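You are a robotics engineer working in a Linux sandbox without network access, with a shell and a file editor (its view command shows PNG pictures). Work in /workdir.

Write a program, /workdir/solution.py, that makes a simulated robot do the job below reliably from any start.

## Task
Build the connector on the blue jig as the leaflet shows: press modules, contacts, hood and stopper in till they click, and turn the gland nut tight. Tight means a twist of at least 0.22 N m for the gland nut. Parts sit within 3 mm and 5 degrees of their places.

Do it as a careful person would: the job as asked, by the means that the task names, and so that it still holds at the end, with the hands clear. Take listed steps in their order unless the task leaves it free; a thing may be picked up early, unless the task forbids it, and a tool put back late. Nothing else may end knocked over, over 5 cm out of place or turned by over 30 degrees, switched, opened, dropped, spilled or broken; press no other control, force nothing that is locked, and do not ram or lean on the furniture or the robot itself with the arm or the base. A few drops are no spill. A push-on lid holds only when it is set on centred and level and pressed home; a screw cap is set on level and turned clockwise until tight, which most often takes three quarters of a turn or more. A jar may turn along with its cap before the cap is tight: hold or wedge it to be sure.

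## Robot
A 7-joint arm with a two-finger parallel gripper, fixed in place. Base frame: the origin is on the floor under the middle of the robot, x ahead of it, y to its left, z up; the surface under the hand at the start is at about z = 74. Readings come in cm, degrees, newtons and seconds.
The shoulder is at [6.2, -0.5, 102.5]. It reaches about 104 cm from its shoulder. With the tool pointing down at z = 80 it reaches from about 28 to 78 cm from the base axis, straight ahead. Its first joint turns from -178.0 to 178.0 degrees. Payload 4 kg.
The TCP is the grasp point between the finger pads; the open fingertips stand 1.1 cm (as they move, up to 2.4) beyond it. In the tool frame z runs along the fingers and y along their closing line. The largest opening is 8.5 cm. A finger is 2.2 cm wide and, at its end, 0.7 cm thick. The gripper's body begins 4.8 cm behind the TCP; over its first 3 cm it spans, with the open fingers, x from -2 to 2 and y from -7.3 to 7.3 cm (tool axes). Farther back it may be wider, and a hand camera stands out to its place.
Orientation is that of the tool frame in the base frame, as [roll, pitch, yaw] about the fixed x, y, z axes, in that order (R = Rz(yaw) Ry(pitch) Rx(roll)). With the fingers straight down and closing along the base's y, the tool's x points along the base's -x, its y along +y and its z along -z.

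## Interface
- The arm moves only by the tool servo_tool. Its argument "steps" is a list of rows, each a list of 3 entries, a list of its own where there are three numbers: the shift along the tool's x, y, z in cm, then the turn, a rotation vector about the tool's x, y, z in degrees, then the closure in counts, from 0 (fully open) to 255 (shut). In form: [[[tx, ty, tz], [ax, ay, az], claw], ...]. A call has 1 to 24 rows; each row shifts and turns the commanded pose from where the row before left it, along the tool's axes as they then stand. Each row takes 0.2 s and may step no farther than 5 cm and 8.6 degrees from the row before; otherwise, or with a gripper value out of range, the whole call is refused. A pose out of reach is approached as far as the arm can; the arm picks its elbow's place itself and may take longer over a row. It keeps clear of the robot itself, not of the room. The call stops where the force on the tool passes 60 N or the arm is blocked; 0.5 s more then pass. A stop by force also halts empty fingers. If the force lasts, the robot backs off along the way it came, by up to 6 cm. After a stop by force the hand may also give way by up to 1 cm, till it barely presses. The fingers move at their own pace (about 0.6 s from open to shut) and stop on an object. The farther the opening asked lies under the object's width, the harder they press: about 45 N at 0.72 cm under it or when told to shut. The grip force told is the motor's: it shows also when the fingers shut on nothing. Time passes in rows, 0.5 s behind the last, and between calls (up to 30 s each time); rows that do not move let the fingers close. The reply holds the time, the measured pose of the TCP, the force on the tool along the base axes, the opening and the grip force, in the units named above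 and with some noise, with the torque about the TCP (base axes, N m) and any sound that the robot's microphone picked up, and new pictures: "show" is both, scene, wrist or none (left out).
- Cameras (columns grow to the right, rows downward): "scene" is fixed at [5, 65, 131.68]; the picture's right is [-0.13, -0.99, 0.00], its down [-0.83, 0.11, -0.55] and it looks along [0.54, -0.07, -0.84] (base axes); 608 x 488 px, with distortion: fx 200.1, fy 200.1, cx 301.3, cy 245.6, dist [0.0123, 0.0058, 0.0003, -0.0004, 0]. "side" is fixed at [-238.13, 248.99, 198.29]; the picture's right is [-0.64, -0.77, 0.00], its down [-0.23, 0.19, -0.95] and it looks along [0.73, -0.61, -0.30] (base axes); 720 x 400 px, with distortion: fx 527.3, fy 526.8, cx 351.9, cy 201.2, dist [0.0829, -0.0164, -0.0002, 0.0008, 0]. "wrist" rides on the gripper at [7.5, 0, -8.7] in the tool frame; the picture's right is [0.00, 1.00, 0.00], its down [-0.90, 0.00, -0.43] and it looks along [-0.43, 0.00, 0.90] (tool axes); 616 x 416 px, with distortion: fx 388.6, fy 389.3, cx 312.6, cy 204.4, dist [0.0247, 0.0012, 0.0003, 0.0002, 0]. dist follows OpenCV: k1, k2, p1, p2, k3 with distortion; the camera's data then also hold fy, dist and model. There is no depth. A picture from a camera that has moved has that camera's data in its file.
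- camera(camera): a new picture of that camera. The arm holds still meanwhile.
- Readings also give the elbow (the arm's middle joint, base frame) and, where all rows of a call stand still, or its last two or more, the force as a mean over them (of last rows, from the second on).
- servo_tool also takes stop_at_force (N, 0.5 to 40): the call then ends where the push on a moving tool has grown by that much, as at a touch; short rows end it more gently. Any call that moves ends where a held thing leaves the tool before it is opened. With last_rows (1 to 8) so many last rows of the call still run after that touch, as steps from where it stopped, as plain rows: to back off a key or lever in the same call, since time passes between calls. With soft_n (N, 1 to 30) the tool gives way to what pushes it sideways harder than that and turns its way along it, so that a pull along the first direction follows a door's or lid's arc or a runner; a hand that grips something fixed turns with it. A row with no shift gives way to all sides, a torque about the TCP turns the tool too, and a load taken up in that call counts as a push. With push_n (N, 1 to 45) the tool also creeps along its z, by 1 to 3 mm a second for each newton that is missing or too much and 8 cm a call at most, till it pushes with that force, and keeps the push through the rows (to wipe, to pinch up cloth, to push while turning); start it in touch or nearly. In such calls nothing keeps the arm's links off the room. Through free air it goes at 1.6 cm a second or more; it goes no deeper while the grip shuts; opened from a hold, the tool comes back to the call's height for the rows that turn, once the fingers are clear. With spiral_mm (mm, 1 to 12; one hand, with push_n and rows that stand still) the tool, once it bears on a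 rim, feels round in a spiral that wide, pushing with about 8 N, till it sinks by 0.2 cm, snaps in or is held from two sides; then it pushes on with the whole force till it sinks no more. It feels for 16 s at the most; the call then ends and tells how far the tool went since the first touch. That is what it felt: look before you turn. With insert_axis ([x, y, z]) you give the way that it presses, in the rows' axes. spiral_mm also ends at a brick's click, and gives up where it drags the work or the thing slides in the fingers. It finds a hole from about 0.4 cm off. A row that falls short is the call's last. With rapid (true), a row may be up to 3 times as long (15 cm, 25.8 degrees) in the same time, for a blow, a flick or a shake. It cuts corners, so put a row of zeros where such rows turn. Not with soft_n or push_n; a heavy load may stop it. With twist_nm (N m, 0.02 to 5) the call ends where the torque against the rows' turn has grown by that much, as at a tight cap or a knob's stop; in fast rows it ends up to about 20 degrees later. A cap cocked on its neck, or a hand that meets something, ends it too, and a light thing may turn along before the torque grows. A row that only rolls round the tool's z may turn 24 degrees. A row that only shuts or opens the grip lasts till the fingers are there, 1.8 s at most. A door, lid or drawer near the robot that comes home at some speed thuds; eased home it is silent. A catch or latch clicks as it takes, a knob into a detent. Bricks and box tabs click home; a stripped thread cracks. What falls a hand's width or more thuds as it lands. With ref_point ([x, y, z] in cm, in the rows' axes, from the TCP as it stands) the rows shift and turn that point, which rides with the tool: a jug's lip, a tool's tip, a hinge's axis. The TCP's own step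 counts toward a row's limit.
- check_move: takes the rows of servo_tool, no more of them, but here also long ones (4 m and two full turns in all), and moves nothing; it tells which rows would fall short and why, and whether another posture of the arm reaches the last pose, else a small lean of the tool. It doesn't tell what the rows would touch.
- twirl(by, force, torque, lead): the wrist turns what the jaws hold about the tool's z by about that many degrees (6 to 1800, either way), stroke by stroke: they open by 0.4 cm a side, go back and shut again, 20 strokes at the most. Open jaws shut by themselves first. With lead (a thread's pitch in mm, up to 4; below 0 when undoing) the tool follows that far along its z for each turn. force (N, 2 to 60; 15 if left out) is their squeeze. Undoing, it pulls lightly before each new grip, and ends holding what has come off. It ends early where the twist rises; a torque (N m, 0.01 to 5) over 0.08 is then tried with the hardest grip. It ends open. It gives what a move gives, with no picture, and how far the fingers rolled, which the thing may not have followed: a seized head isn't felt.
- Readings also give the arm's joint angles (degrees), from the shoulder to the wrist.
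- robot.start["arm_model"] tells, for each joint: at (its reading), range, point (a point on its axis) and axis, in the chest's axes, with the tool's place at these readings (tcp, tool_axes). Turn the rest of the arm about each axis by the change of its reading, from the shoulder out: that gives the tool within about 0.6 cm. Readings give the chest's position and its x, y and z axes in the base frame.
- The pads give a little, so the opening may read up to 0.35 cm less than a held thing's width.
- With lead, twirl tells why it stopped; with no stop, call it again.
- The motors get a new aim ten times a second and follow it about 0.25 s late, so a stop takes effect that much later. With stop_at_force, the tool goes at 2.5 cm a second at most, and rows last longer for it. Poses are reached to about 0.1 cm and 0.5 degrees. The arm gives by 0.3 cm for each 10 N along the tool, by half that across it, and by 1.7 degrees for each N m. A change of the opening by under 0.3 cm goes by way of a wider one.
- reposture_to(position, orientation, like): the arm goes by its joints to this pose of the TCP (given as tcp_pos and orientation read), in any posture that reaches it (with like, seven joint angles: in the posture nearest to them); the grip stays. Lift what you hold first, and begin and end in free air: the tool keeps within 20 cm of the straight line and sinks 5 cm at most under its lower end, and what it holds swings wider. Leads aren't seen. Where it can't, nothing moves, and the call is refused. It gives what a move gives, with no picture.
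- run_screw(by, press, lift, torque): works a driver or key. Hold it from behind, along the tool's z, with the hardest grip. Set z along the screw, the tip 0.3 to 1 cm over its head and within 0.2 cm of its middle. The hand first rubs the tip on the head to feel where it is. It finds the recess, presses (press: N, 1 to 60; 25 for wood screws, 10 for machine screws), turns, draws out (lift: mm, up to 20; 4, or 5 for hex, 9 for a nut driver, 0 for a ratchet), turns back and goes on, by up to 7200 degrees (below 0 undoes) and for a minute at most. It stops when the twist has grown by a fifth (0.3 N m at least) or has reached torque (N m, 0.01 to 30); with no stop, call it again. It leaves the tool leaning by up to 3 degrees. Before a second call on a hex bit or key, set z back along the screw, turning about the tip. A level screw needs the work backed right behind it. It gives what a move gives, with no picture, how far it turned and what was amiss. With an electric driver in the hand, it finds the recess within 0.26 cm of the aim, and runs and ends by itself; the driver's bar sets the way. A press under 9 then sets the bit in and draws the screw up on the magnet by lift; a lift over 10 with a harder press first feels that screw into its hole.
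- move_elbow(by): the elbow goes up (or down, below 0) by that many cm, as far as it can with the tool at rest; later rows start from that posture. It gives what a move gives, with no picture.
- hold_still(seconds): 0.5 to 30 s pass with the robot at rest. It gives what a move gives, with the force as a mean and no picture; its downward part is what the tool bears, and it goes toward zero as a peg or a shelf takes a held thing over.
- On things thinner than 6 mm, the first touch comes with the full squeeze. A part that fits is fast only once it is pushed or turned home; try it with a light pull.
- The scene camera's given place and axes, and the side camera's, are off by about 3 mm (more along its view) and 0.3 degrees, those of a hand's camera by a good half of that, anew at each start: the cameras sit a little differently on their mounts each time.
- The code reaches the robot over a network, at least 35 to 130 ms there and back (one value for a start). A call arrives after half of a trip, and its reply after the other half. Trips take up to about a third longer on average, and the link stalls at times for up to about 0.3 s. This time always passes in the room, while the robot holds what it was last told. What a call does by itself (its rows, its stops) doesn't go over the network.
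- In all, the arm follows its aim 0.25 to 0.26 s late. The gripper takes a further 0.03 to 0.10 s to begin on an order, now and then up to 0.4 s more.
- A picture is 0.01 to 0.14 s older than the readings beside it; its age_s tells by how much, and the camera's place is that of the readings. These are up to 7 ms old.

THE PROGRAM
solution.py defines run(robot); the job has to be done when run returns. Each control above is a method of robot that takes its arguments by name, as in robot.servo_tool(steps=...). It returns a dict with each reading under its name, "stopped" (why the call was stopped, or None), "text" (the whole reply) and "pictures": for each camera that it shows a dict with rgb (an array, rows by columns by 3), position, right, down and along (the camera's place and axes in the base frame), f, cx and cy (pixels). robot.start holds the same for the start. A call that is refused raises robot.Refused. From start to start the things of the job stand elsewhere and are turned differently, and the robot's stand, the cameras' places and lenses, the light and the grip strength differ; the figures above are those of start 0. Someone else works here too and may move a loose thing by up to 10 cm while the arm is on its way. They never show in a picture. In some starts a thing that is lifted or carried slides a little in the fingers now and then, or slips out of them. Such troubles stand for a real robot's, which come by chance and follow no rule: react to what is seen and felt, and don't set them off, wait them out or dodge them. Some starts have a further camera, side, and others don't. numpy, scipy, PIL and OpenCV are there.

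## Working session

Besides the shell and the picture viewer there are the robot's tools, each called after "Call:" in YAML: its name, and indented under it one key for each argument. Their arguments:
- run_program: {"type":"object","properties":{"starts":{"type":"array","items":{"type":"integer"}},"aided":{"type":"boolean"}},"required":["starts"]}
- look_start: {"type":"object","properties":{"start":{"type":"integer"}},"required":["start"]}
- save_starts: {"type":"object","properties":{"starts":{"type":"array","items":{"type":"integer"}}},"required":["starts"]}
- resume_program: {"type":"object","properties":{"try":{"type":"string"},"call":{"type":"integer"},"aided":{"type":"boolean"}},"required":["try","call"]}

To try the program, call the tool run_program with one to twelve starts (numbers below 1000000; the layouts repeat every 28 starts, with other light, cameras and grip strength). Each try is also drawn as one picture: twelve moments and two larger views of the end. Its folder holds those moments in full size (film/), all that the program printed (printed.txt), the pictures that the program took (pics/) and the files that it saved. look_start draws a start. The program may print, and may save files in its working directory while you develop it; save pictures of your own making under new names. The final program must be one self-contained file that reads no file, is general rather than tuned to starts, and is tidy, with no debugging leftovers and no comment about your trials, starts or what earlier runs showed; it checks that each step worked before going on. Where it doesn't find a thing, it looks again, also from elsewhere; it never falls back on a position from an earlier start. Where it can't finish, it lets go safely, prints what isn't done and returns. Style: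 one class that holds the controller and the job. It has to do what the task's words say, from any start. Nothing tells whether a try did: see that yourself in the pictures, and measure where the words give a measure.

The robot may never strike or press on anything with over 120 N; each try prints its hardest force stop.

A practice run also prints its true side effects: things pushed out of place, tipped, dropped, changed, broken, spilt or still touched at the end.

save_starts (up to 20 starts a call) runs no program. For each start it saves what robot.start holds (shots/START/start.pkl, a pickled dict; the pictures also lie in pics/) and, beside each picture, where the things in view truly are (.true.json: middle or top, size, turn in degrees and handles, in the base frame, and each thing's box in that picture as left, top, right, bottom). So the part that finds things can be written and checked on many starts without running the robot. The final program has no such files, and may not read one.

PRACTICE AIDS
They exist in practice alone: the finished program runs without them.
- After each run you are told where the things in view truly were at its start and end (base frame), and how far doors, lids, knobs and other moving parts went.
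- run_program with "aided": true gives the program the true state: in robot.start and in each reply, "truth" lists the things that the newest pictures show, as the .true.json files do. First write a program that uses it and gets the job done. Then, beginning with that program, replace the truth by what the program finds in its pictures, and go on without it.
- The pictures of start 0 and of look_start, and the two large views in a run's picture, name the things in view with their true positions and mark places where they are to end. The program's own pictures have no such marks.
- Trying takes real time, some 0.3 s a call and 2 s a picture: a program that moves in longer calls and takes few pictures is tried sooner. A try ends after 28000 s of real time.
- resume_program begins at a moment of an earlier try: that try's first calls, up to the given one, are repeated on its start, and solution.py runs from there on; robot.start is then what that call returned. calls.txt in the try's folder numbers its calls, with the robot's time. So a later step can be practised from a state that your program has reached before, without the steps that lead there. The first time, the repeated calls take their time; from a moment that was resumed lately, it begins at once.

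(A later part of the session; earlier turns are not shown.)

```bash
cd /workdir && sed -n 381,760p src/p3_job.py; cat final_tail.py; cat dev_g.py dev_gp.py
```

```text
        load.lost = load.hold.width < 0.3 and best[0] < 0.3  # the opening does not tell so thin a hold from none
        self.check_grip()
        return view

    # ---------------------------------------------------------------- setting parts in

    def measure_assembly(self, view, hover):
        """Measures the assembly past the part in the hand, from where that hides it least."""
        jig = self.things["jig"]

        def shown(pose):
            moved = SimpleNamespace(**{**vars(view), "tool": pose})
            points, _, outward, _ = self.contour(moved, jig.kind, jig.pose)
            return self.in_sight(moved, points + 0.06 * outward, self.bodies(), view.free).sum()

        if not is_big(self.held.kind) and self.track("jig", [view], 0.3):
            return True
        poses = [shift(*hover[:3, 1] * side + (0, 0, up)) @ hover
                 for side, up in ((8, 1), (-8, 1), (11, 6), (-11, 6), (7, 12), (-7, 12))]
        poses = [pose for pose in poses if self.solve(pose) is not None
                 and self.clearance([pose], self.reading["grip_width"], load=self.held) > 1.5]
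        for pose in sorted(poses, key=lambda pose: apart(pose, hover) - shown(pose) / 3)[:2]:
            self.travel(pose)
            if self.track("jig", [self.snap()], 0.3):
                return True
        return False

    def bring(self, seat):
        """Carries the held part over its seat and measures both. Returns the plan for setting it."""
        load, fitting = self.held, FITTINGS[sort_of(self.held.name)]
        for _ in range(3):
            setting = self.plan_setting(load, seat)
            if not setting:
                raise Trouble(f"no way to set the {load.name}")
            height = max(fitting.mouth, top(self.kinds["jig"]) - seat[2]) + 2.5
            hover = shift(z=height) @ self.seated(seat, setting.yaw)
            self.travel(hover)
            view = self.check_hold()
            if not load.awkward and not self.measure_assembly(view, hover):
                before = self.things["jig"].pose
                self.locate("jig")
                if np.abs(self.things["jig"].pose - before).max() > 0.3:
                    continue
            if apart(self.tool, hover) > 2:
                self.travel(hover)
                self.check_hold()
            if load.awkward:
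                raise Trouble(f"the {load.name} has swung in the fingers")
            return setting
        raise Trouble("the assembly cannot be measured")

    def seated(self, seat, yaw):
        """The tool's pose when the held part is on its seat."""
        return self.things["jig"].pose @ shift(*seat) @ turn(z=yaw) @ inverse(self.held.grip)

    def let_go(self):
        load = self.held
        self.open_to(load.hold.width + 0.7)
        self.things[load.name] = SimpleNamespace(kind=load.kind, pose=self.tool @ load.grip)
        self.held = None

    def free_place(self):
        """A pose in which to set the held part on the table, so that it is easy to take up again:
        upright if it can stand so, else on its side, else as it lay."""
        load, opening = self.held, self.held.hold.width + 1.4
        lean = np.degrees(np.arctan2(load.grip[0, 2], -load.grip[2, 2]))
        tilts = () if load.tight else (90, -90, 0) if sort_of(load.name) == "contact" else (0, 90, -90)
        hands = [turn(y=tilt - lean) @ DOWN for tilt in tilts if abs(lean - tilt) < MOST_SLANT + 5]
        places = grid(*(np.arange(3 - half, half - 3, 2) for half in self.table_size / 2), 0)
        for attitude in hands + [load.attitude]:
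            options = []
            for hand in (turn(z=yaw) @ attitude for yaw in range(0, 360, 15)):
                foot = places[:, None] + carry(hand @ load.grip, skin(load.kind)[::3]) * (1, 1, 0) + 0.7 * UP
                room = np.minimum(self.gap(self.bodies(), carry(self.table, foot), 7.0).min(1),
                                  (self.table_size / 2 - np.abs(foot[..., :2])).min((1, 2)) - 1)
                for place, spare in zip(places[room > 2], room[room > 2]):
                    pose = self.table @ shift(*place) @ hand
                    roll = wrap(heading(pose[:3, 1]) + 90 - self.azimuth(pose[:3, 3]))
                    strain = max(abs(np.linalg.norm((pose[:3, 3] - self.shoulder)[:2]) - 52) - 12, 0)
                    options.append((apart(pose, self.tool) - 6 * spare + abs(roll) / 15 + 3 * strain, pose))
            options.sort(key=lambda option: option[0])
            for _, pose in options[:600:2] + options[600::len(options) // 300 + 1]:
                axis = (pose @ load.grip)[:3, 2]
                bearing = heading(-axis) if abs(axis[2]) < 0.7 else heading(pose[:3, 1]) + 90
                again = shift(*pose[:3, 3] + 2.5 * UP) @ turn(z=bearing) @ turn(y=-45 * (axis[2] < 0.7)) @ DOWN
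                poses = [shift(z=-self.height(pose)) @ pose, again]
                above = [shift(z=LIFT) @ pose for pose in poses]
                if all(self.solve(pose) is not None for pose in poses + above) and self.clearance(above, opening) > 2:
                    return poses[0]
        raise Trouble(f"no place to put the {load.name} down")

    def put_down(self):
        """Sets the held part on a free place on the table."""
        name, goal = self.held.name, self.free_place()
        self.travel(shift(z=LIFT) @ goal)
        self.check_hold()
        goal = shift(z=-self.height(goal)) @ goal
        self.sink(goal, (1.2,), slack=0.5)
        self.lower(goal, -0.6, 3, 0.2)
        self.let_go()
        self.line(self.tool @ shift(z=-top(self.things[name].kind) - 0.5), 1.0)
        self.astray.add(name)

    def insert(self, seat):
        """Sets the held part in, as far as the fingers can follow it, and lets go of it."""
        load, fitting = self.held, FITTINGS[sort_of(self.held.name)]
        setting = self.bring(seat)
        goal = self.seated(seat, setting.yaw)
        unslid = self.things["jig"].pose @ shift(*seat) @ load.hand
        force = 16 if fitting.clicks and not load.askew else 8
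        self.sink(goal, (fitting.mouth + 1.1, fitting.mouth + 0.45), load.grip[:3, 3])
        self.clicked = False
        stuck = felt_round = False
        for _ in range(6):
            self.check_grip()
            left = self.over(goal)
            if self.clicked or left < fitting.stands + 0.2 or stuck and felt_round:
                break
            if stuck:
                self.send([self.tool] * 8, push_n=force, insert_axis=(-self.tool[2, :3]).tolist(), spiral_mm=4)
                stuck, felt_round = False, True
            else:
                self.lower(unslid, setting.short + 0.15, force, 0.22)
                stuck = left - self.over(goal) < 0.12
        dragged = (self.tool - goal)[:2, 3]
        if not self.clicked and self.over(goal) > fitting.stands + 0.3:
            raise Trouble(f"the {load.name} does not go in")
        if np.linalg.norm(dragged) > 0.45:
            self.things["jig"].pose = shift(*dragged) @ self.things["jig"].pose
        self.let_go()
        self.astray.add(load.name)

    def hand_over(self, point, opening, roll=0):
        """The upright tool's pose with its fingertips at a point; roll is counted from the arm's own direction."""
        return shift(*point) @ turn(z=self.azimuth(point) + roll) @ DOWN @ shift(z=-fingertip(opening))

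    def press(self, name, seat, force):
        """Presses a part down with the shut fingers. Returns how far it is still over its seat."""
        part = self.things[name]
        crown = carry(self.things["jig"].pose, np.add(seat, (0, 0, top(part.kind))))
        goal = self.hand_over(crown, 0, heading(self.tool[:3, 1]) + 90 - self.azimuth(crown))
        start = max(part.pose[2, 3] + top(part.kind) - crown[2], 0) + 0.9
        self.lift(start + 0.3 - self.over(goal))
        self.open_to(0)
        self.sink(goal, (start,), slack=0.15)
        self.lower(goal, -1.2, force, 0.2)
        left = self.over(goal)
        part.pose = self.things["jig"].pose @ shift(*seat) @ shift(z=left)
        self.lift(2)
        return left

    def lies_on(self, name, seat, view):
        """Whether a picture from above shows a part in its place, or so little over it that it stands by itself."""
        self.track("jig", [view], 0.3)
        kind, stands, others = self.things[name].kind, FITTINGS[sort_of(name)].stands, self.bodies([name])
        for height in np.arange(0, stands, 1.0):
            pose = self.things["jig"].pose @ shift(*seat) @ shift(z=height)
            result = self.fit([view], [(kind, pose)], (0.1, 0.1, 0.3, 1, 1, 0.5), others, (4, 3, 2))
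            if (result.match > 0.6 and np.all(np.abs(result.change) < (0.25, 0.25, 0.8, 2.8, 2.8, 2))
                    and self.colour_share([view], kind, result.motion @ pose, others) > 0.45):
                self.things[name].pose = result.motion @ pose
                return True
        return False

    def tighten(self, seat):
        """Turns the nut clockwise, stroke by stroke, till it has twice stood up to the twist asked for."""
        hold = FITTINGS["nut"].holds[0]
        point = carry(self.things["jig"].pose, np.add(seat, (0, 0, hold.low)))
        for first, count in ((96, 24), (130, 12), (-34, 12)):
            stroke = [self.hand_over(point, hold.width, first - 8 * k) for k in range(count + 1)]
            if self.clearance(stroke, hold.width + 1.2, ["jig", "nut"]) > 1:
                break
        else:
            raise Trouble("no room to turn the nut")
        if self.tool[2, 2] > -0.995 or apart(self.tool, stroke[0]) > 2:
            self.lift(LIFT)
            self.travel(shift(z=LIFT) @ stroke[0])
        for _ in range(300 // count):
            self.open_to(hold.width + 1.2, move=False)
            self.roll_to(stroke[0])
            self.open_to(0)
            if abs(self.reading["grip_width"] - hold.width) > 0.4:
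                raise Trouble("the fingers did not shut on the nut")
            resists = self.send([self.tool @ turn(z=8 * k) for k in range(1, count + 1)], push_n=8,
                                twist_nm=0.4 * NUT_TWIST)
            self.open_to(hold.width + 1.2)
            self.mind_elbow()
            if resists and self.twist(stroke[0], hold) and self.twist(stroke[0], hold):
                self.lift(LIFT)
                return
        raise Trouble("the nut does not get tight")

    def roll_to(self, pose):
        """Rolls the open hand about its own axis, the way that keeps the wrist in its range, and comes to a pose."""
        rolls = [wrap(heading(tool[:3, 1]) + 90 - self.azimuth(pose[:3, 3])) for tool in (self.tool, pose)]
        turns = np.linspace(rolls[0] - rolls[1], 0, int(abs(rolls[0] - rolls[1]) / 22) + 2)
        self.line(pose @ turn(z=-turns[0]))
        if self.send([self.tool @ turn(z=turns[0] - angle) for angle in turns[1:]]):
            raise Trouble("stopped while turning back: " + self.reading["stopped"])
        self.sink(pose, (), slack=0.1)

    def twist(self, pose, hold):
        """Takes a fresh grip on the nut and turns it slowly. Returns whether the twist rose to what is asked."""
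        self.roll_to(pose)
        self.open_to(0)
        stopped = self.send([self.tool @ turn(z=2 * k) for k in range(1, 25)], push_n=8, twist_nm=NUT_TWIST)
        self.open_to(hold.width + 1.2)
        return bool(stopped) and "torque" in stopped

    def make_fast(self, name, seat):
        """Brings a part that stands in its place home, and checks that it is."""
        if name == "nut":
            self.tighten(seat)
            seat = np.subtract(seat, (0, 0, NUT_TRAVEL))
            home = abs(self.press(name, seat, 6)) < 0.4
        elif name == "grommet":
            home = abs(self.press(name, seat, 10)) < 0.25
        elif not FITTINGS[sort_of(name)].clicks:
            self.lift(4)
            self.open_to(8.5, move=False)
            self.lift(3)
            home = self.lies_on(name, seat, self.snap())
        elif self.clicked:
            self.lift(top(self.things[name].kind) + 0.5)
            home = True
        else:
            for force in (22, 35):
                level = abs(self.press(name, seat, force)) < 0.4
                home = level and self.clicked
                if home:
                    break
            if level and not home and self.fitted[-1][0] == "gasket":
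                self.astray.discard(name)
                self.turn_housing(name)
                return
        if not home:
            raise Trouble(f"the {name} is not home")
        self.astray.discard(name)
        del self.things[name]
        self.fitted.append((name, seat))
        self.note_assembly()

    def note_assembly(self):
        kind = KINDS["jig"]
        for name, seat in self.fitted:
            kind = joined(kind, KINDS[sort_of(name)], seat)
        self.kinds["jig"] = self.things["jig"].kind = kind

    # ---------------------------------------------------------------- the job

    def steps(self, order):
        """The leaflet's steps as parts and their seats in the jig's frame."""
        cells = [(k - 1.5) * CELL_PITCH for k in range(4)]
        return [("housing", (0, 0, JIG_TOP)), ("gasket", (0, 0, 3.8)),
                *((colour, (x, 0, 2.0)) for colour, x in zip(order, cells)),
                *(("contact", (x, y, 4.4)) for x in cells for y in (-HOLE_Y, HOLE_Y)),
                ("hood", (0, 0, 4.5)), ("grommet", (0, 0, 10.95)), ("nut", (0, 0, 12.1)), ("stopper", (0, 0, 12.55))]

    def turn_housing(self, module):
        """The cells are keyed, and the housing looks the same from both sides. A first module that goes all the way
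        in without a click shows it to be the wrong way round: the parts come off, to be fitted anew."""
        self.turns += 1
        if self.turns > 2:
            raise Trouble(f"the {module} module does not click")
        print("The first module does not click: turning the housing round.")
        self.keep_trying(self.set_aside, module)
        for _ in range(2):
            name, seat = self.fitted.pop()
            self.note_assembly()
            pose = self.things["jig"].pose @ shift(*seat) @ turn(z=180)
            self.things[name] = SimpleNamespace(kind=KINDS[name], pose=pose)
            if name == "gasket":
                self.keep_trying(self.set_aside, name)

    def set_aside(self, name):
        if not self.held:
            self.pick(name)
        self.put_down()

    def next_contact(self):
        """The contact to fit next: one that has fallen, else the nearest."""
        fallen = [name for name in self.astray if sort_of(name) == "contact"]
        if not fallen and not self.contacts():
            self.find_contacts()
        names = fallen or sorted(self.contacts(), key=lambda name: apart(self.things[name].pose, self.tool))
        if not names:
            self.astray.add("contact")
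        return names[0] if names else "contact"

    def has_landed(self, name, seat):
        """Whether a part that was last seen near its seat stands in its place."""
        point = carry(self.things["jig"].pose, np.add(seat, (0, 0, top(KINDS[sort_of(name)]))))
        if not (self.second_look or name == "nut") or name not in self.astray & set(self.things):
            return False
        self.second_look = False
        if np.linalg.norm((self.middle(name) - point)[:2]) > 4:
            return False
        self.open_to(8.5, move=False)
        views = self.look_at(point, (22, 0, 30))
        if not self.track("jig", views, 0.3):
            self.locate("jig")
        if not views or not self.lies_on(name, seat, views[0]):
            return False
        point = carry(self.things["jig"].pose, np.add(seat, (0, 0, top(KINDS[sort_of(name)]))))
        self.travel(self.hand_over(point + 5 * UP, 8.5))
        return True

    def do_step(self, sort, seat):
        """Takes a part, sets it on its seat and makes it fast. One that lies awkwardly is first put down elsewhere."""
        name = self.held.name if self.held else self.next_contact() if sort == "contact" else sort
        if not self.has_landed(name, seat):
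            for _ in range(3):
                if not self.held:
                    self.pick(name, seat)
                if self.plan_setting(self.held, seat):
                    break
                self.put_down()
            else:
                raise Trouble(f"no way to set the {name}")
            self.insert(seat)
        self.make_fast(name, seat)

    def keep_trying(self, action, *arguments):
        """Runs an action; after a mishap it backs off and runs it anew."""
        for attempt in range(1, 9):
            try:
                return action(*arguments)
            except (Trouble, self.robot.Refused) as trouble:
                print(f"Trouble: {trouble}")
                self.back_off(put_down=attempt % 2 == 0)
        raise Defeat("the step fails again and again")

    def back_off(self, put_down):
        """Draws the hand up after a mishap, and notes a part that has left it."""
        if self.held and not self.holds():
            name = self.held.name
            self.let_go()
            self.things[name].pose[2, 3] = self.table_z + self.floor(name, self.things[name].pose[:3, 3])
            self.astray.add(name)
        elif not self.held and self.claw == 255 and self.reading["grip_width"] > 0.3:
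            self.open_to(min(self.reading["grip_width"] + 1, 8.5))
        self.line(shift(z=np.clip(14 - self.height(self.tool), 0, 5)) @ self.tool, 1.0)
        if self.held and put_down:
            try:
                self.put_down()
            except (Trouble, self.robot.Refused):
                self.back_off(put_down=False)

    def build(self):
        """Does the whole job, and ends with the hand empty and clear."""
        steps = self.steps(COLOURS)
        try:
            steps = self.steps(self.keep_trying(self.take_stock))
            while len(self.fitted) < len(steps):
                self.keep_trying(self.do_step, *steps[len(self.fitted)])
            print("The connector is built.")
        except Defeat as defeat:
            print(f"Giving up: {defeat}. Not fitted:", ", ".join(name for name, _ in steps[len(self.fitted):]))
        self.back_off(put_down=True)
        if self.held:
            self.lower(self.tool, -self.height(self.tool), 3, 0.3)
            self.let_go()
        self.line(self.raised(self.tool, 10), 1.5)


def run(robot):
    ConnectorBuilder(robot).build()
class Gym(Dev):
    SEAT=(0,0,12.55)
    def view_of(s,picture):
        v=super().view_of(picture); l=s.log[-1]; l['pic']={**l['pic'],'rgb':None}; return v
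    def cycle(s):
        if s.reading['time']>1500: raise Defeat('time cap')
        for _ in range(3):
            if not s.held:
                s.pick('stopper',s.SEAT); s.note(' PICKED')
            if s.plan_setting(s.held,s.SEAT): break
            s.put_down()
        else: raise Trouble('no way to set')
        s.check_hold()
        if s.held.awkward: raise Trouble('swung')
        s.note(' READY')
    def scatter(s):
        rng=s.rng; h=s.held
        for k in range(20000):
            a=rng.uniform(0,6.283); p=s.home+rng.uniform(3,10)*np.array([np.cos(a),np.sin(a),0])
            if (s.table_size/2-np.abs(carry(inverse(s.table),p)[:2])).min()<3.5 or s.gap(s.bodies(),p[None]+UP).min()<2: continue
            part=shift(*p)@turn(z=rng.uniform(0,360))@turn(y=rng.choice((-1,1))*rng.uniform(25,50))
            P=part@turn(z=-h.yaw)@inverse(h.grip); P=shift(z=0.3-s.height(P))@P
            if P[2,2]<-0.55 and s.solve(P) is not None and s.solve(shift(z=3)@P) is not None and s.clearance([shift(z=1)@P],3.4,load=h)>0.5: break
        else: raise Defeat('no scatter')
        s.travel(shift(z=3)@P); s.line(P,0.5,stop_at_force=5); s.open_to(3.4); s.send([s.tool]*2); s.held=None; s.lift(5)
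        s.things['stopper']=SimpleNamespace(kind=h.kind,pose=shift(*s.home)); s.astray.discard('stopper'); s.misses=[]
        s.travel(s.hand_over(s.middle('jig')+20*UP,8.5))
def run(robot):
    d=Gym(robot); d.rng=np.random.default_rng(SEED+int(abs(sum(robot.start['joint angles'])*10)))
    try:
        d.keep_trying(d.take_stock); d.tag='stopper'; d.home=d.things['stopper'].pose[:3,3].copy()
        for k in range(CYCLES+1):
            d.check('stopper')
            d.keep_trying(d.cycle)
            if k<CYCLES: d.scatter()
    except Exception:
        traceback.print_exc(limit=-2)
    finally: d.save()
SEED=1; CYCLES=5
```

```bash
cd /workdir && cat tr.sh; for s in 0 17; do echo "=== $s"; tail -n 22 runs/042_start$s/trace.txt | cut -c1-220; done
```

```text
#!/bin/bash
# tr.sh run_start pattern [n]
grep -v '^  #' runs/$1/trace.txt | grep -v ' pic ' | sed -n "/$2/,\$p" | cut -c1-${4:-165} | head -${3:-40}
=== 0
  #400 servo 7  p[40.92, 15.12, 97.23] f[-0.1, -0.4, 0.3] tq0.03 w8.54 j3 -18.1 j7 -2.0   
 pic 151 stopper snap<look_at
 find stopper False 
  #402 servo 7  p[27.7, 27.5, 96.97] f[0.6, 0.9, -0.2] tq-0.03 w8.54 j3 -31.6 j7 2.2   
 pic 152 stopper snap<look_at
 find stopper False 
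  #404 servo 7  p[15.57, 40.66, 97.11] f[-0.3, 0.2, 0.1] tq0.02 w8.54 j3 -41.6 j7 -13.1   
 pic 153 stopper snap<look_at
 find stopper False 
  #406 servo 7  p[2.57, 54.87, 96.86] f[0.1, 0.0, -0.1] tq-0.05 w8.54 j3 -38.8 j7 -23.0   
 pic 154 stopper snap<look_at
 find stopper False 
  #408 servo 24  p[58.44, 20.07, 96.87] f[0.2, 0.5, 0.2] tq-0.02 w8.54 j3 -18.4 j7 -9.6   
  #409 servo 7  p[70.61, 17.87, 96.82] f[-0.2, 0.2, 0.4] tq0.03 w8.54 j3 -14.7 j7 -7.5   
 pic 155 stopper snap<look_at
 find stopper False 
  #411 servo 24  p[15.82, 60.84, 96.81] f[-0.1, -0.3, -0.9] tq0.01 w8.54 j3 -31.4 j7 -19.0   
  #412 servo 5  p[17.6, 70.57, 96.67] f[0.2, -0.2, -0.6] tq-0.02 w8.54 j3 -29.4 j7 -13.7   
 pic 156 stopper snap<look_at
 find stopper False 
 TROUBLE the stopper is not to be found
  #414 servo 1  p[17.57, 70.59, 96.75] f[-1.0, 0.4, 1.0] tq0.0 w8.54 j3 -29.4 j7 -13.7   
=== 17
  #305 servo 7  p[41.09, 9.03, 96.97] f[-0.3, -0.5, -0.1] tq-0.01 w8.53 j3 -12.4 j7 -0.3   
 pic 126 stopper snap<look_at
 find stopper False 
  #307 servo 7  p[28.3, 21.46, 96.86] f[0.4, 0.5, -0.3] tq-0.03 w8.53 j3 -25.1 j7 7.5   
 pic 127 stopper snap<look_at
 find stopper False 
  #309 servo 7  p[15.58, 34.24, 97.14] f[-0.5, 0.1, -0.7] tq-0.02 w8.53 j3 -42.1 j7 2.3   
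 pic 128 stopper snap<look_at
 find stopper False 
  #311 servo 7  p[2.87, 48.52, 96.62] f[-0.2, 1.1, 0.2] tq-0.02 w8.53 j3 -42.2 j7 -23.3   
 pic 129 stopper snap<look_at
 find stopper False 
  #313 servo 24  p[57.62, 17.68, 97.3] f[0.3, 0.4, 0.5] tq-0.03 w8.53 j3 -18.4 j7 -9.7   
  #314 servo 8  p[71.61, 10.85, 97.0] f[-0.2, 0.6, 0.4] tq0.01 w8.53 j3 -14.9 j7 -7.7   
 pic 130 stopper snap<look_at
 find stopper False 
  #316 servo 24  p[14.38, 45.07, 97.3] f[0.3, 0.1, 0.8] tq-0.01 w8.53 j3 -42.4 j7 -19.8   
  #317 servo 8  p[17.96, 64.9, 97.05] f[-0.3, -0.1, 0.2] tq-0.01 w8.53 j3 -34.2 j7 -18.9   
 pic 131 stopper snap<look_at
 find stopper False 
 TROUBLE the stopper is not to be found
  #319 servo 1  p[17.99, 64.87, 97.08] f[0.3, 0.2, 0.1] tq-0.02 w8.53 j3 -34.2 j7 -18.9   
```

```bash
cd /workdir && cat dev.py | head -90; sed -n 293,345p src/p0_head.py
```

```text
import pickle,time,os,traceback
np.set_printoptions(legacy="1.25",suppress=True)
TN={'connector jig':'jig','connector housing':'housing','housing gasket':'gasket','rubber grommet':'grommet','orange module':'orange','white module':'white','blue module':'blue','green module':'green','connector hood':'hood','gland nut':'nut','gland stopper':'stopper','connector leaflet':'leaflet','connector parts block':'block','connector shell rest':'rest','power contact':'contact'}
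class Wrap:
    def __init__(s,robot,d): s.r=robot; s.n=0; s.start=robot.start; s.Refused=robot.Refused; s.d=d; s.truth=[]
    def __getattr__(s,k):
        f=getattr(s.r,k)
        def g(**a):
            s.n+=1; r=f(**a)
            if 'truth' in r and r['truth']: s.truth=r['truth']
            if k!='camera':
                o={x:(np.round(y,2).tolist() if x=='insert_axis' else y) for x,y in a.items() if x not in('steps','like','position','orientation')}
                s.d.note(f"  #{s.n} {k[:5]} {len(a.get('steps',[]))} {o or ''} p{r['tcp_pos']} f{r['force']} tq{r['wrist_torque'][2]} w{r['grip_width']} j3 {r['joint angles'][2]} j7 {r['joint angles'][6]} {(r['stopped'] or '').replace('the force on the tool changed by as much as was asked','TOUCH').split('; the commanded')[0]} {r.get('heard') or ''} {r.get('the tool went since the first touch','')}")
            return r
        return g
class Dev(ConnectorBuilder):
    def __init__(s,robot,ck=None):
        s.log=[]; s.out=open('trace.txt','w'); s.tag=''; w=Wrap(robot,s)
        if ck:
            s.__dict__.update(ck['state']); s.robot=w; w.n=ck['n']; s.take(robot.start)
        else: super().__init__(w)
    def note(s,t): s.out.write(t+'\n'); s.out.flush()
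    def state(s): return {k:v for k,v in s.__dict__.items() if k not in('robot','log','out','reading','check_hold')}
    def check(s,label):
        s.note(f'== CK {label} call {s.robot.n} t={s.reading["time"]} cpu={time.process_time():.0f}')
    def view_of(s,picture):
        import sys
        f=sys._getframe(2); tag=s.tag+' '+f.f_code.co_name+'<'+f.f_back.f_code.co_name
        s.log.append(dict(pic=picture,tool=s.tool,reading={k:v for k,v in s.reading.items() if k not in('pictures','truth')},tag=tag,state=pickle.dumps(plain(s.state())),truth=s.robot.truth))
        s.note(f' pic {len(s.log)-1} {tag}')
        return super().view_of(picture)
    def err(s,name,pose,kind):
        c=carry(pose,np.array([0,0,top(KINDS[sort_of(name)])/2])); T=[t for t in s.robot.truth if TN.get(t['name'])==sort_of(name)]
        if not T or name=='leaflet': return str(c.round(2))
        t=min(T,key=lambda t:np.linalg.norm(c-t['centre'])); return f"{c.round(2)} err {(c-t['centre']).round(2)} yaw {wrap(heading(pose[:3,0])-t['yaw'],kind.period or 1e-9):.1f} tilt {np.degrees(np.arccos(min(1,pose[2,2]))):.1f}/{t['tilt']}"
    def fit(s,*a,**k):
        r=super().fit(*a,**k); s.last=f'm{r.match:.2f} s{r.share:.2f} {r.change.round(2)}'; return r
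    def find(s,views,name,*a,**k):
        r=super().find(views,name,*a,**k); t=s.things.get(name)
        s.note(f" find {name} {r} "+(f"{t.score:.2f} {s.err(name,t.pose,t.kind)}" if r else '')); return r
    def track(s,name,*a,**k):
        r=super().track(name,*a,**k); t=s.things[name]; s.note(f" track {name} {r} {s.last} {s.err(name,t.pose,t.kind)}"); return r
    def check_hold(s,*a,**k):
        v=super().check_hold(*a,**k); h=s.held; d=inverse(h.taken)@h.grip; s.note(f" hold {s.last} moved {(h.grip-h.taken)[:3,3].round(2)} {turn_of(h.grip@inverse(h.taken))[1]:.1f} {s.err(h.name,s.tool@h.grip,h.kind)}"); return v
    def plan(s,*a,**k):
        t=time.process_time(); p=super().plan(*a,**k); s.note(f" plan {p.name} {p.hold[:2]} yaw {p.yaw} lean {p.lean} roll {p.roll} tight {p.tight:d} slant {np.degrees(np.arccos(-(s.things[p.name].pose@p.approach)[2,2]-1e-9)):.0f} cost {p.cost:.2f} cpu {time.process_time()-t:.0f}"); return p
    def put_down(s):
        n=s.held.name; super().put_down(); t=s.things[n]; s.note(f" put down {n} {s.err(n,t.pose,t.kind)}")
    def calibrate(s):
        super().calibrate(); s.note(f" calib {s.last} mount {s.mount[:3,3].round(2)} {turn_of(inverse(CAMERA)@s.mount).round(2)} z {s.table_z:.2f} {s.err('jig',s.things['jig'].pose,KINDS['jig'])}")
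    def insert(s,*a,**k):
        n=s.held.name; super().insert(*a,**k); s.note(f" inserted left {s.things[n].pose[2,3]-s.table_z-a[0][2]:.2f} clicked {s.clicked}")
    def lies_on(s,name,*a):
        r=super().lies_on(name,*a); t=s.things[name]; s.note(f" lies_on {r} {s.last} {s.err(name,t.pose,t.kind)}"); return r
    def back_off(s,put_down):
        import sys; s.note(f" TROUBLE {sys.exc_info()[1]}"); super().back_off(put_down)
    def do_step(s,sort,seat):
        s.tag=sort; s.check(sort); super().do_step(sort,seat)
    def press(s,*a,**k):
        r=super().press(*a,**k); s.note(f' pressed left {r:.2f} clicked {s.clicked}'); return r
    def save(s): pickle.dump(dict(log=s.log,truth=[],start={k:v for k,v in s.robot.start.items() if k!='pictures'}),open('log.pkl','wb'))
def plain(x):
    if isinstance(x,tuple) and hasattr(x,'_fields'): return {'__nt':type(x).__name__,'v':[plain(y) for y in x]}
    if isinstance(x,SimpleNamespace): return {'__ns':plain(vars(x))}
    if isinstance(x,dict): return {k:plain(v) for k,v in x.items()}
    if isinstance(x,(list,tuple)): return type(x)(plain(y) for y in x)
    return x
def unplain(x):
    if isinstance(x,dict):
        if '__nt' in x: return globals()[x['__nt']](*[unplain(y) for y in x['v']])
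        if '__ns' in x: return SimpleNamespace(**unplain(x['__ns']))
        return {k:unplain(v) for k,v in x.items()}
    if isinstance(x,(list,tuple)): return type(x)(unplain(y) for y in x)
    return x
    return kind._replace(solids=kind.solids + [moved(prism) for prism in part.solids],
                         outlines=kind.outlines + [o._replace(prism=moved(o.prism)) for o in part.outlines])


def lookalikes(colour):
    """The colours of other things that may pass for a colour."""
    return ("paper", "grey", "white") if colour in ("grey", "white") else ("paper", colour)


def sort_of(name):
    return name.split()[0]


def fingertip(opening):
    """How far the fingertips stand beyond the TCP."""
    return np.sqrt(5.715 ** 2 - (opening / 2 - 0.6) ** 2) - 3.32


inverse = np.linalg.inv
UP = np.array([0, 0, 1.0])
DOWN = np.diag([1.0, -1, -1, 1])
CAMERA = shift(7.5, 0, -8.7) @ turn(y=-25.46) @ turn(z=90)
MAST_AZIMUTH = 84.0  # farther left, a raised arm meets the robot's own mast


class Trouble(Exception):
    """A step did not work out."""


class Defeat(Exception):
    """A step did not work out, try as the robot might."""


class ConnectorBuilder:
    """The controller and the job."""

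    def __init__(self, robot):
        self.robot = robot
        self.arm = robot.start["arm_model"]
        self.chest = shift(*robot.start["chest position"])
        self.chest[:3, :3] = np.array(robot.start["chest axes"]).T
        self.shoulder = carry(self.chest, np.array(self.arm["point"][0]))
        self.mount = CAMERA
        self.balance = np.ones(3)
        self.table_z = 74.0
        self.table = None
        self.room = []
        self.things = {}
        self.kinds = dict(KINDS)
        self.fitted = []  # the parts that are home, with their seats
        self.astray = set()  # parts that may have fallen
        self.misses = []  # grasps that did not work
        self.second_look = False  # whether the part last taken up may yet be taken to stand in its place
```

```bash
cd /workdir && for s in 0 17; do echo "=== $s"; n=$(grep -n '== CK' runs/042_start$s/trace.txt | tail -1 | cut -d: -f1); sed -n "$((n-14)),$((n+8))p" runs/042_start$s/trace.txt | cut -c1-200; done; for s in 0 13 15 7; do echo "=== $s"; grep -B9 -A1 'TROUBLE the fingers' runs/042_start$s/trace.txt | cut -c1-200; done
```

```text
=== 0
  #119 servo 6 {'stop_at_force': 6} p[27.35, 48.09, 76.68] f[0.2, 0.2, -0.3] tq0.04 w3.19 j3 -35.9 j7 112.3   
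  #120 servo 1  p[27.38, 48.07, 76.7] f[0.2, -0.6, 0.1] tq0.0 w1.82 j3 -35.9 j7 112.4   
  #121 servo 3  p[27.36, 48.18, 80.27] f[-0.8, -0.2, 0.5] tq0.05 w1.82 j3 -36.1 j7 112.3   
 PICKED
 pic 35 stopper snap<check_hold
 hold m0.95 s0.54 [ 0.03 -0.01  0.01  0.11  0.85 -0.04] moved [ 0.05 -0.01 -0.01] 0.9 [25.87 48.41 78.36]
 READY
  #123 servo 24  p[20.46, 61.31, 94.46] f[-0.1, 0.1, -0.7] tq-0.01 w1.82 j3 -6.0 j7 -19.4   
  #124 servo 21  p[9.9, 74.94, 80.98] f[-0.3, 0.0, -0.1] tq0.0 w1.82 j3 13.9 j7 -132.5   
  #125 servo 6 {'stop_at_force': 5} p[9.81, 75.0, 78.09] f[0.5, 0.7, 1.0] tq0.0 w1.82 j3 13.8 j7 -131.6   
  #126 servo 1  p[9.82, 74.99, 78.11] f[-0.1, 0.0, 0.8] tq0.0 w3.34 j3 13.8 j7 -131.6   
  #127 servo 2  p[9.82, 74.99, 78.1] f[0.6, -0.3, -0.2] tq0.02 w3.34 j3 13.8 j7 -131.6  thud 
  #128 servo 5  p[9.78, 74.86, 83.2] f[0.0, 0.6, 0.2] tq-0.03 w3.34 j3 14.0 j7 -132.9   
  #129 servo 22  p[26.88, 32.77, 96.41] f[-0.5, -0.3, -0.3] tq0.0 w3.34 j3 -3.7 j7 -0.9   
== CK stopper call 129 t=290.0 cpu=39
 plan stopper (1.8, 1.1) yaw 105 lean 0 roll 0 tight 0 slant 0 cost 0.07 cpu 0
  #130 servo 18  p[4.0, 70.95, 81.32] f[0.3, 0.6, 0.3] tq0.03 w3.13 j3 -11.2 j7 10.4   
 pic 36 stopper snap<hover
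 track stopper False m0.22 s0.73 [ 0.26 -0.23  0.    0.    0.    0.  ] [ 3.92 70.83 75.3 ]
  #132 servo 17  p[15.07, 62.35, 91.73] f[-0.2, 0.1, 0.8] tq-0.01 w8.54 j3 -47.9 j7 65.9   
  #133 move_ 0 {'by': 5.777860922519963} p[15.08, 62.35, 91.69] f[-0.5, 0.4, 0.4] tq0.01 w8.54 j3 -15.7 j7 90.2   
 pic 37 stopper snap<look_at
  #135 servo 13  p[3.92, 70.39, 96.69] f[0.5, -0.4, -0.2] tq0.02 w8.54 j3 17.2 j7 5.8   
=== 17
  #25 servo 7 {'stop_at_force': 6} p[5.03, 64.65, 77.58] f[-0.9, -0.5, 0.7] tq0.02 w3.13 j3 -20.4 j7 18.6   
  #26 servo 1  p[5.02, 64.65, 77.61] f[-0.1, 0.5, 0.3] tq-0.03 w1.8 j3 -20.4 j7 18.6   
  #27 servo 3  p[5.12, 64.53, 81.11] f[0.5, -0.1, 0.2] tq0.01 w1.8 j3 -20.9 j7 19.1   
 PICKED
 pic 10 stopper snap<check_hold
 hold m0.99 s0.43 [-0.01 -0.    0.02  0.   -0.32  0.  ] moved [-0.02 -0.    0.02] -0.3 [ 5.17 64.44 78.81]
 READY
  #29 servo 24  p[5.99, 66.47, 89.31] f[0.0, 0.7, -0.2] tq0.01 w1.8 j3 15.6 j7 -99.3   
  #30 servo 5  p[6.02, 66.32, 80.41] f[0.9, -0.1, -0.2] tq0.0 w1.8 j3 15.7 j7 -103.8   
  #31 servo 6 {'stop_at_force': 5} p[6.24, 66.67, 77.75] f[-1.0, -0.5, -0.3] tq-0.03 w1.8 j3 15.4 j7 -104.1   
  #32 servo 1  p[6.24, 66.68, 77.8] f[-0.5, 0.3, -0.1] tq0.02 w3.35 j3 15.4 j7 -104.1   
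  #33 servo 2  p[6.24, 66.68, 77.79] f[0.2, 0.8, 0.0] tq-0.01 w3.35 j3 15.4 j7 -104.1  thud 
  #34 servo 5  p[6.16, 66.65, 82.75] f[-0.4, -0.1, -1.0] tq0.02 w3.35 j3 15.4 j7 -102.0   
  #35 servo 20  p[26.28, 26.96, 96.59] f[0.2, 0.7, 0.1] tq-0.04 w3.35 j3 -4.3 j7 -0.8   
== CK stopper call 35 t=75.4 cpu=12
 plan stopper (1.8, 1.1) yaw 120 lean 0 roll 0 tight 0 slant 0 cost 0.15 cpu 0
  #36 servo 19  p[5.1, 64.41, 81.08] f[-0.4, -0.3, -1.0] tq0.0 w3.18 j3 -18.6 j7 19.7   
 pic 11 stopper snap<hover
 track stopper False m0.19 s0.65 [-0.29  0.28  0.    0.    0.    0.  ] [ 5.02 64.54 75.3 ]
  #38 servo 15  p[16.1, 56.23, 92.1] f[0.2, 0.3, 0.2] tq0.0 w8.53 j3 -52.8 j7 67.3   
  #39 move_ 0 {'by': 6.887913456584471} p[15.99, 56.23, 92.07] f[0.3, -0.6, -0.5] tq0.01 w8.53 j3 -20.5 j7 94.9   
 pic 12 stopper snap<look_at
  #41 servo 12  p[4.76, 64.42, 96.69] f[0.0, -0.4, -1.1] tq0.0 w8.53 j3 14.8 j7 6.7   
=== 0
== CK stopper call 64 t=147.0 cpu=17
 plan stopper (1.8, 1.1) yaw 105 lean 0 roll 0 tight 0 slant 0 cost 0.07 cpu 0
  #65 servo 18  p[3.91, 70.66, 81.25] f[0.6, 0.2, 0.3] tq0.01 w3.12 j3 19.3 j7 18.7   
 pic 19 stopper snap<hover
 track stopper True m0.60 s0.73 [ 0.06 -0.41  0.    0.    0.    0.  ] [ 3.1  70.33 75.3 ]
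  #67 servo 4 {'stop_at_force': 8} p[2.92, 70.45, 79.62] f[0.1, 0.1, 0.3] tq-0.01 w3.15 j3 19.1 j7 17.8   
  #68 servo 1  p[3.06, 70.29, 79.55] f[-0.1, -0.8, -0.5] tq0.02 w3.15 j3 19.1 j7 18.0   
  #69 servo 6 {'stop_at_force': 6} p[3.2, 70.32, 77.51] f[1.6, 0.5, 0.4] tq-0.01 w3.11 j3 18.7 j7 18.3   
  #70 servo 1  p[3.16, 70.32, 77.58] f[-0.4, 0.3, 1.0] tq0.01 w0.95 j3 18.8 j7 18.3   
 TROUBLE the fingers did not shut on the stopper
  #71 servo 1  p[3.16, 70.31, 77.57] f[0.3, -0.9, -1.0] tq0.03 w1.95 j3 18.7 j7 18.3   
=== 13
  #38 servo 3  p[29.45, 36.18, 96.48] f[-0.7, -0.3, 1.0] tq0.01 w3.36 j3 6.9 j7 3.5   
== CK stopper call 38 t=92.5 cpu=13
 plan stopper (1.8, 1.1) yaw 75 lean 16 roll 0 tight 0 slant 16 cost 2.03 cpu 0
  #39 servo 17  p[28.78, 73.8, 81.78] f[0.0, -0.1, -0.5] tq0.02 w3.17 j3 2.5 j7 3.5   
 pic 11 stopper snap<hover
 track stopper True m0.50 s0.54 [0.31 0.3  0.   0.   0.   0.  ] [29.75 74.2  75.3 ] err [-0.75  0.5   0.  ] yaw -0.0 tilt 0.0/180
  #41 servo 5 {'stop_at_force': 8} p[29.76, 73.62, 79.69] f[-0.3, -0.9, 0.4] tq-0.01 w3.17 j3 2.0 j7 5.0   
  #42 servo 6 {'stop_at_force': 6} p[29.68, 73.62, 77.74] f[0.2, 1.1, -0.8] tq0.0 w3.17 j3 2.0 j7 4.9   
  #43 servo 1  p[29.67, 73.63, 77.75] f[-0.6, -0.6, -0.9] tq0.0 w0.92 j3 2.0 j7 4.9   
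 TROUBLE the fingers did not shut on the stopper
  #44 servo 1  p[29.74, 73.55, 77.75] f[-0.9, -0.7, -0.4] tq0.03 w1.94 j3 2.0 j7 5.0   
=== 15
 pic 34 stopper snap<look_at
 find stopper True 0.53 [ 0.83 71.41 75.34] err [ 0.03 -0.09  0.04] yaw 0.0 tilt 180.0/180
 plan stopper (0.9, 0.75) yaw 165 lean -144 roll 0 tight 0 slant 36 cost 31.81 cpu 6
  #110 servo 8  p[3.59, 70.53, 80.75] f[-0.4, 0.0, -0.1] tq0.03 w2.31 j3 -31.1 j7 87.5   
 pic 35 stopper snap<hover
 track stopper True m0.92 s1.00 [ 0.02  0.01  0.    0.    0.   -0.  ] [ 0.85 71.43 75.34] err [ 0.05 -0.07  0.04] yaw 0.0 tilt 180.0/180
  #112 servo 4 {'stop_at_force': 8} p[2.28, 70.9, 79.45] f[-0.7, 1.0, -0.4] tq0.0 w2.31 j3 -31.0 j7 87.1   
  #113 servo 3 {'stop_at_force': 6} p[1.82, 71.1, 78.63] f[0.5, 0.0, -0.1] tq-0.04 w2.31 j3 -30.9 j7 87.2   
  #114 servo 1  p[1.86, 71.06, 78.66] f[-0.1, 0.2, -0.2] tq0.0 w0.0 j3 -31.0 j7 87.6   
 TROUBLE the fingers did not shut on the stopper
  #115 servo 6  p[1.82, 71.13, 83.69] f[-0.8, 0.1, 0.4] tq-0.01 w0.0 j3 -31.3 j7 85.0   
--
 plan stopper (0.9, 0.75) yaw 15 lean -126 roll 0 tight 0 slant 54 cost 31.36 cpu 9
  #129 servo 24  p[-4.02, 69.9, 79.37] f[-0.2, 0.2, -0.2] tq-0.01 w2.28 j3 62.3 j7 -89.7   
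  #130 servo 1  p[-4.2, 69.98, 79.41] f[0.0, 0.0, 0.4] tq0.0 w2.28 j3 63.3 j7 -93.0   
  #131 move_ 0 {'by': 6.467818571396037} p[-4.09, 70.03, 79.39] f[-0.6, 0.5, -0.3] tq0.02 w2.28 j3 13.7 j7 -111.0   
 pic 42 stopper snap<hover
 track stopper True m0.96 s0.97 [-0.12 -0.01  0.    0.    0.   -0.  ] [-0.06 71.59 75.36] err [-0.06 -0.01  0.06] yaw 0.0 tilt 180.0/180
  #133 servo 4 {'stop_at_force': 8} p[-2.76, 70.53, 78.26] f[0.2, -0.2, 0.4] tq0.0 w2.28 j3 14.2 j7 -111.7   
  #134 servo 4 {'stop_at_force': 6} p[-2.02, 70.9, 77.71] f[-0.3, 0.2, 0.8] tq0.02 w2.28 j3 14.4 j7 -111.6   
  #135 servo 1  p[-2.03, 70.89, 77.7] f[-0.2, -0.3, 0.2] tq0.0 w0.02 j3 14.4 j7 -111.7   
 TROUBLE the fingers did not shut on the stopper
  #136 servo 6  p[-1.97, 70.78, 82.78] f[0.7, 0.0, -0.2] tq0.01 w0.02 j3 14.4 j7 -109.0   
=== 7
== CK stopper call 22 t=56.2 cpu=12
 plan stopper (1.8, 1.1) yaw 150 lean -8 roll 10 tight 0 slant 13 cost 7.69 cpu 1
  #23 servo 24  p[53.6, 39.24, 89.34] f[0.7, 0.1, -0.3] tq-0.01 w3.11 j3 3.1 j7 104.3   
  #24 servo 4  p[61.39, 36.62, 81.8] f[0.3, 0.0, -0.2] tq-0.01 w3.11 j3 3.0 j7 109.7   
 pic 9 stopper snap<hover
 track stopper True m0.57 s0.27 [-0.01  0.15  0.    0.    0.    0.  ] [62.39 37.64 75.3 ]
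  #26 servo 6 {'stop_at_force': 8} p[62.34, 38.45, 79.81] f[0.2, -0.1, 1.6] tq-0.01 w3.17 j3 3.1 j7 109.8   
  #27 servo 1  p[62.31, 38.23, 79.8] f[0.4, 1.0, 0.0] tq-0.01 w3.13 j3 3.1 j7 109.7   
  #28 servo 7 {'stop_at_force': 6} p[62.37, 38.17, 78.77] f[-0.4, -0.3, 0.8] tq-0.02 w3.15 j3 3.0 j7 109.6 stopped in row 7: TOUCH  
 TROUBLE the fingers touched something beside the stopper
  #29 servo 6  p[62.44, 38.27, 83.85] f[-0.9, 0.3, 0.2] tq0.03 w3.12 j3 2.8 j7 110.7   
--
 plan stopper (1.8, 1.1) yaw 330 lean 45 roll 0 tight 0 slant 18 cost 6.21 cpu 0
  #167 servo 10  p[66.89, 40.98, 82.08] f[-0.4, -0.1, -0.3] tq0.02 w3.14 j3 -1.3 j7 -75.6   
 pic 50 stopper snap<hover
 track stopper True m0.63 s0.59 [ 0.07  0.05 -0.01  0.37  0.2   0.  ] [67.26 40.68 75.44]
  #169 servo 4 {'stop_at_force': 8} p[67.1, 41.02, 80.19] f[-0.3, -1.0, -0.3] tq0.01 w3.14 j3 -1.4 j7 -75.6   
  #170 servo 6 {'stop_at_force': 6} p[67.1, 41.02, 78.42] f[-0.4, 0.1, -1.2] tq0.03 w3.14 j3 -1.2 j7 -76.3   
  #171 servo 1  p[67.01, 41.09, 78.43] f[-0.7, 0.2, 0.4] tq0.02 w3.14 j3 -1.2 j7 -76.4   
  #172 servo 1  p[66.94, 41.0, 78.43] f[-0.1, 0.7, 0.2] tq0.02 w3.14 j3 -1.2 j7 -76.5   
  #173 servo 1  p[66.94, 41.01, 78.45] f[0.3, 0.1, 0.0] tq-0.02 w0.01 j3 -1.2 j7 -76.5   
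 TROUBLE the fingers did not shut on the stopper
  #174 servo 6  p[67.05, 41.05, 83.51] f[-0.7, 0.2, 1.0] tq-0.01 w0.01 j3 -1.1 j7 -74.4   
```

```bash
cd /workdir && grep -n 'stopped\|thud\|TROUBLE\|== CK\|put down\| plan ' runs/042_start7/trace.txt | cut -c1-210; ls runs/042_start7; awk '/ f\[/{match($0,/ f\[[^]]*\]/); s=substr($0,RSTART+3,RLENGTH-4); split(s,a,","); if (a[1]^2+a[2]^2+a[3]^2>16) print}' runs/042_start7/trace.txt | cut -c1-200
```

```text
38:== CK stopper call 22 t=56.2 cpu=12
39: plan stopper (1.8, 1.1) yaw 150 lean -8 roll 10 tight 0 slant 13 cost 7.69 cpu 1
46:  #28 servo 7 {'stop_at_force': 6} p[62.37, 38.17, 78.77] f[-0.4, -0.3, 0.8] tq-0.02 w3.15 j3 3.0 j7 109.6 stopped in row 7: TOUCH  
47: TROUBLE the fingers touched something beside the stopper
66: plan stopper (1.8, 1.7) yaw 105 lean 8 roll -10 tight 0 slant 13 cost 9.50 cpu 1
87:== CK stopper call 60 t=142.8 cpu=24
88: plan stopper (1.8, 1.1) yaw 150 lean -8 roll 10 tight 0 slant 13 cost 7.68 cpu 1
107: plan stopper (0.9, 0.75) yaw 0 lean -171 roll 0 tight 0 slant 9 cost 34.11 cpu 5
121:  #86 servo 11 {'stop_at_force': 3} p[43.38, 26.7, 78.08] f[-1.0, 0.3, 0.6] tq-0.01 w0.93 j3 -24.8 j7 81.0 stopped in row 10: TOUCH  
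124: put down stopper [43.22 26.95 75.37]
142: plan stopper (0.9, 0.75) yaw 30 lean -126 roll 0 tight 0 slant 54 cost 28.10 cpu 11
157:  #115 servo 10 {'stop_at_force': 3} p[41.42, 28.69, 76.6] f[-0.7, -0.1, 0.7] tq0.0 w0.93 j3 -27.4 j7 21.3 stopped in row 8: TOUCH  
160: put down stopper [42.59 26.65 75.15]
179: plan stopper (1.8, 0.85) yaw 180 lean -45 roll 0 tight 0 slant 45 cost 7.81 cpu 0
201:== CK stopper call 150 t=361.9 cpu=64
202: plan stopper (1.8, 1.1) yaw 150 lean -8 roll 10 tight 0 slant 13 cost 7.68 cpu 1
222: plan stopper (1.8, 1.1) yaw 330 lean 45 roll 0 tight 0 slant 18 cost 6.21 cpu 0
231: TROUBLE the fingers did not shut on the stopper
248: plan stopper (1.8, 0.85) yaw 180 lean -81 roll 0 tight 0 slant 8 cost 24.36 cpu 1
263:  #199 servo 10 {'stop_at_force': 3} p[43.5, 26.57, 76.59] f[-0.2, 0.1, 0.4] tq-0.03 w1.75 j3 -30.9 j7 50.8 stopped in row 10: TOUCH  
266: put down stopper [43.41 27.38 74.86]
285: plan stopper (1.8, 0.85) yaw 180 lean -45 roll 0 tight 0 slant 45 cost 7.73 cpu 0
307:== CK stopper call 234 t=551.3 cpu=89
308: plan stopper (1.8, 1.1) yaw 150 lean -8 roll 10 tight 0 slant 13 cost 7.68 cpu 1
329: plan stopper (1.8, 0.85) yaw 0 lean 90 roll 0 tight 0 slant 0 cost 24.75 cpu 1
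344:  #263 servo 9 {'stop_at_force': 3} p[43.25, 26.46, 76.73] f[-0.2, 0.1, 0.7] tq-0.04 w1.81 j3 -21.3 j7 32.6 stopped in row 8: TOUCH  
347: put down stopper [43.26 25.81 75.  ]
365: plan stopper (1.8, 0.85) yaw 180 lean -45 roll 0 tight 0 slant 45 cost 8.01 cpu 0
386:== CK stopper call 296 t=690.2 cpu=105
387: plan stopper (1.8, 1.1) yaw 150 lean -8 roll 10 tight 0 slant 13 cost 7.68 cpu 1
406: plan stopper (1.8, 0.85) yaw 0 lean 99 roll 0 tight 0 slant 9 cost 26.42 cpu 1
421:  #323 servo 10 {'stop_at_force': 3} p[43.26, 26.93, 76.85] f[0.0, 0.7, 0.3] tq0.02 w1.75 j3 -28.1 j7 14.5 stopped in row 10: TOUCH  
424: put down stopper [43.19 26.63 74.87]
443: plan stopper (1.8, 0.85) yaw 0 lean 54 roll 0 tight 0 slant 36 cost 9.01 cpu 0
463:== CK stopper call 356 t=825.4 cpu=119
464: plan stopper (1.8, 1.1) yaw 150 lean -8 roll 10 tight 0 slant 13 cost 7.68 cpu 1
483: plan stopper (0.9, 0.75) yaw 255 lean -144 roll 0 tight 0 slant 36 cost 30.19 cpu 5
501: put down stopper [42.74 26.54 75.63]
520: plan stopper (1.8, 0.85) yaw 180 lean -36 roll 0 tight 0 slant 37 cost 7.15 cpu 0
calls.txt
film
film.png
log.pkl
pics
printed.txt
solution.py
trace.txt
  #236 servo 5  p[61.77, 36.85, 82.38] f[3.2, -0.4, 6.7] tq-0.04 w3.2 j3 0.2 j7 108.8   
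```

```bash
cd /workdir && grep -h -A1 'pic .* snap<hover' runs/0[2-4]*/trace.txt | grep ' track ' | awk '{print $2, $3, $4}' | python3 -c "
import sys,collections,numpy as np
d=collections.defaultdict(list)
for l in sys.stdin:
    p=l.split()
    if p[1] in('True',) : d[p[0]].append(float(p[2][1:]))
for k,v in d.items(): print(k,len(v),np.percentile(v,[0,2,5,10,25,50]).round(2))
"
```

```text
stopper 134 [0.46 0.55 0.65 0.83 0.89 0.96]
```

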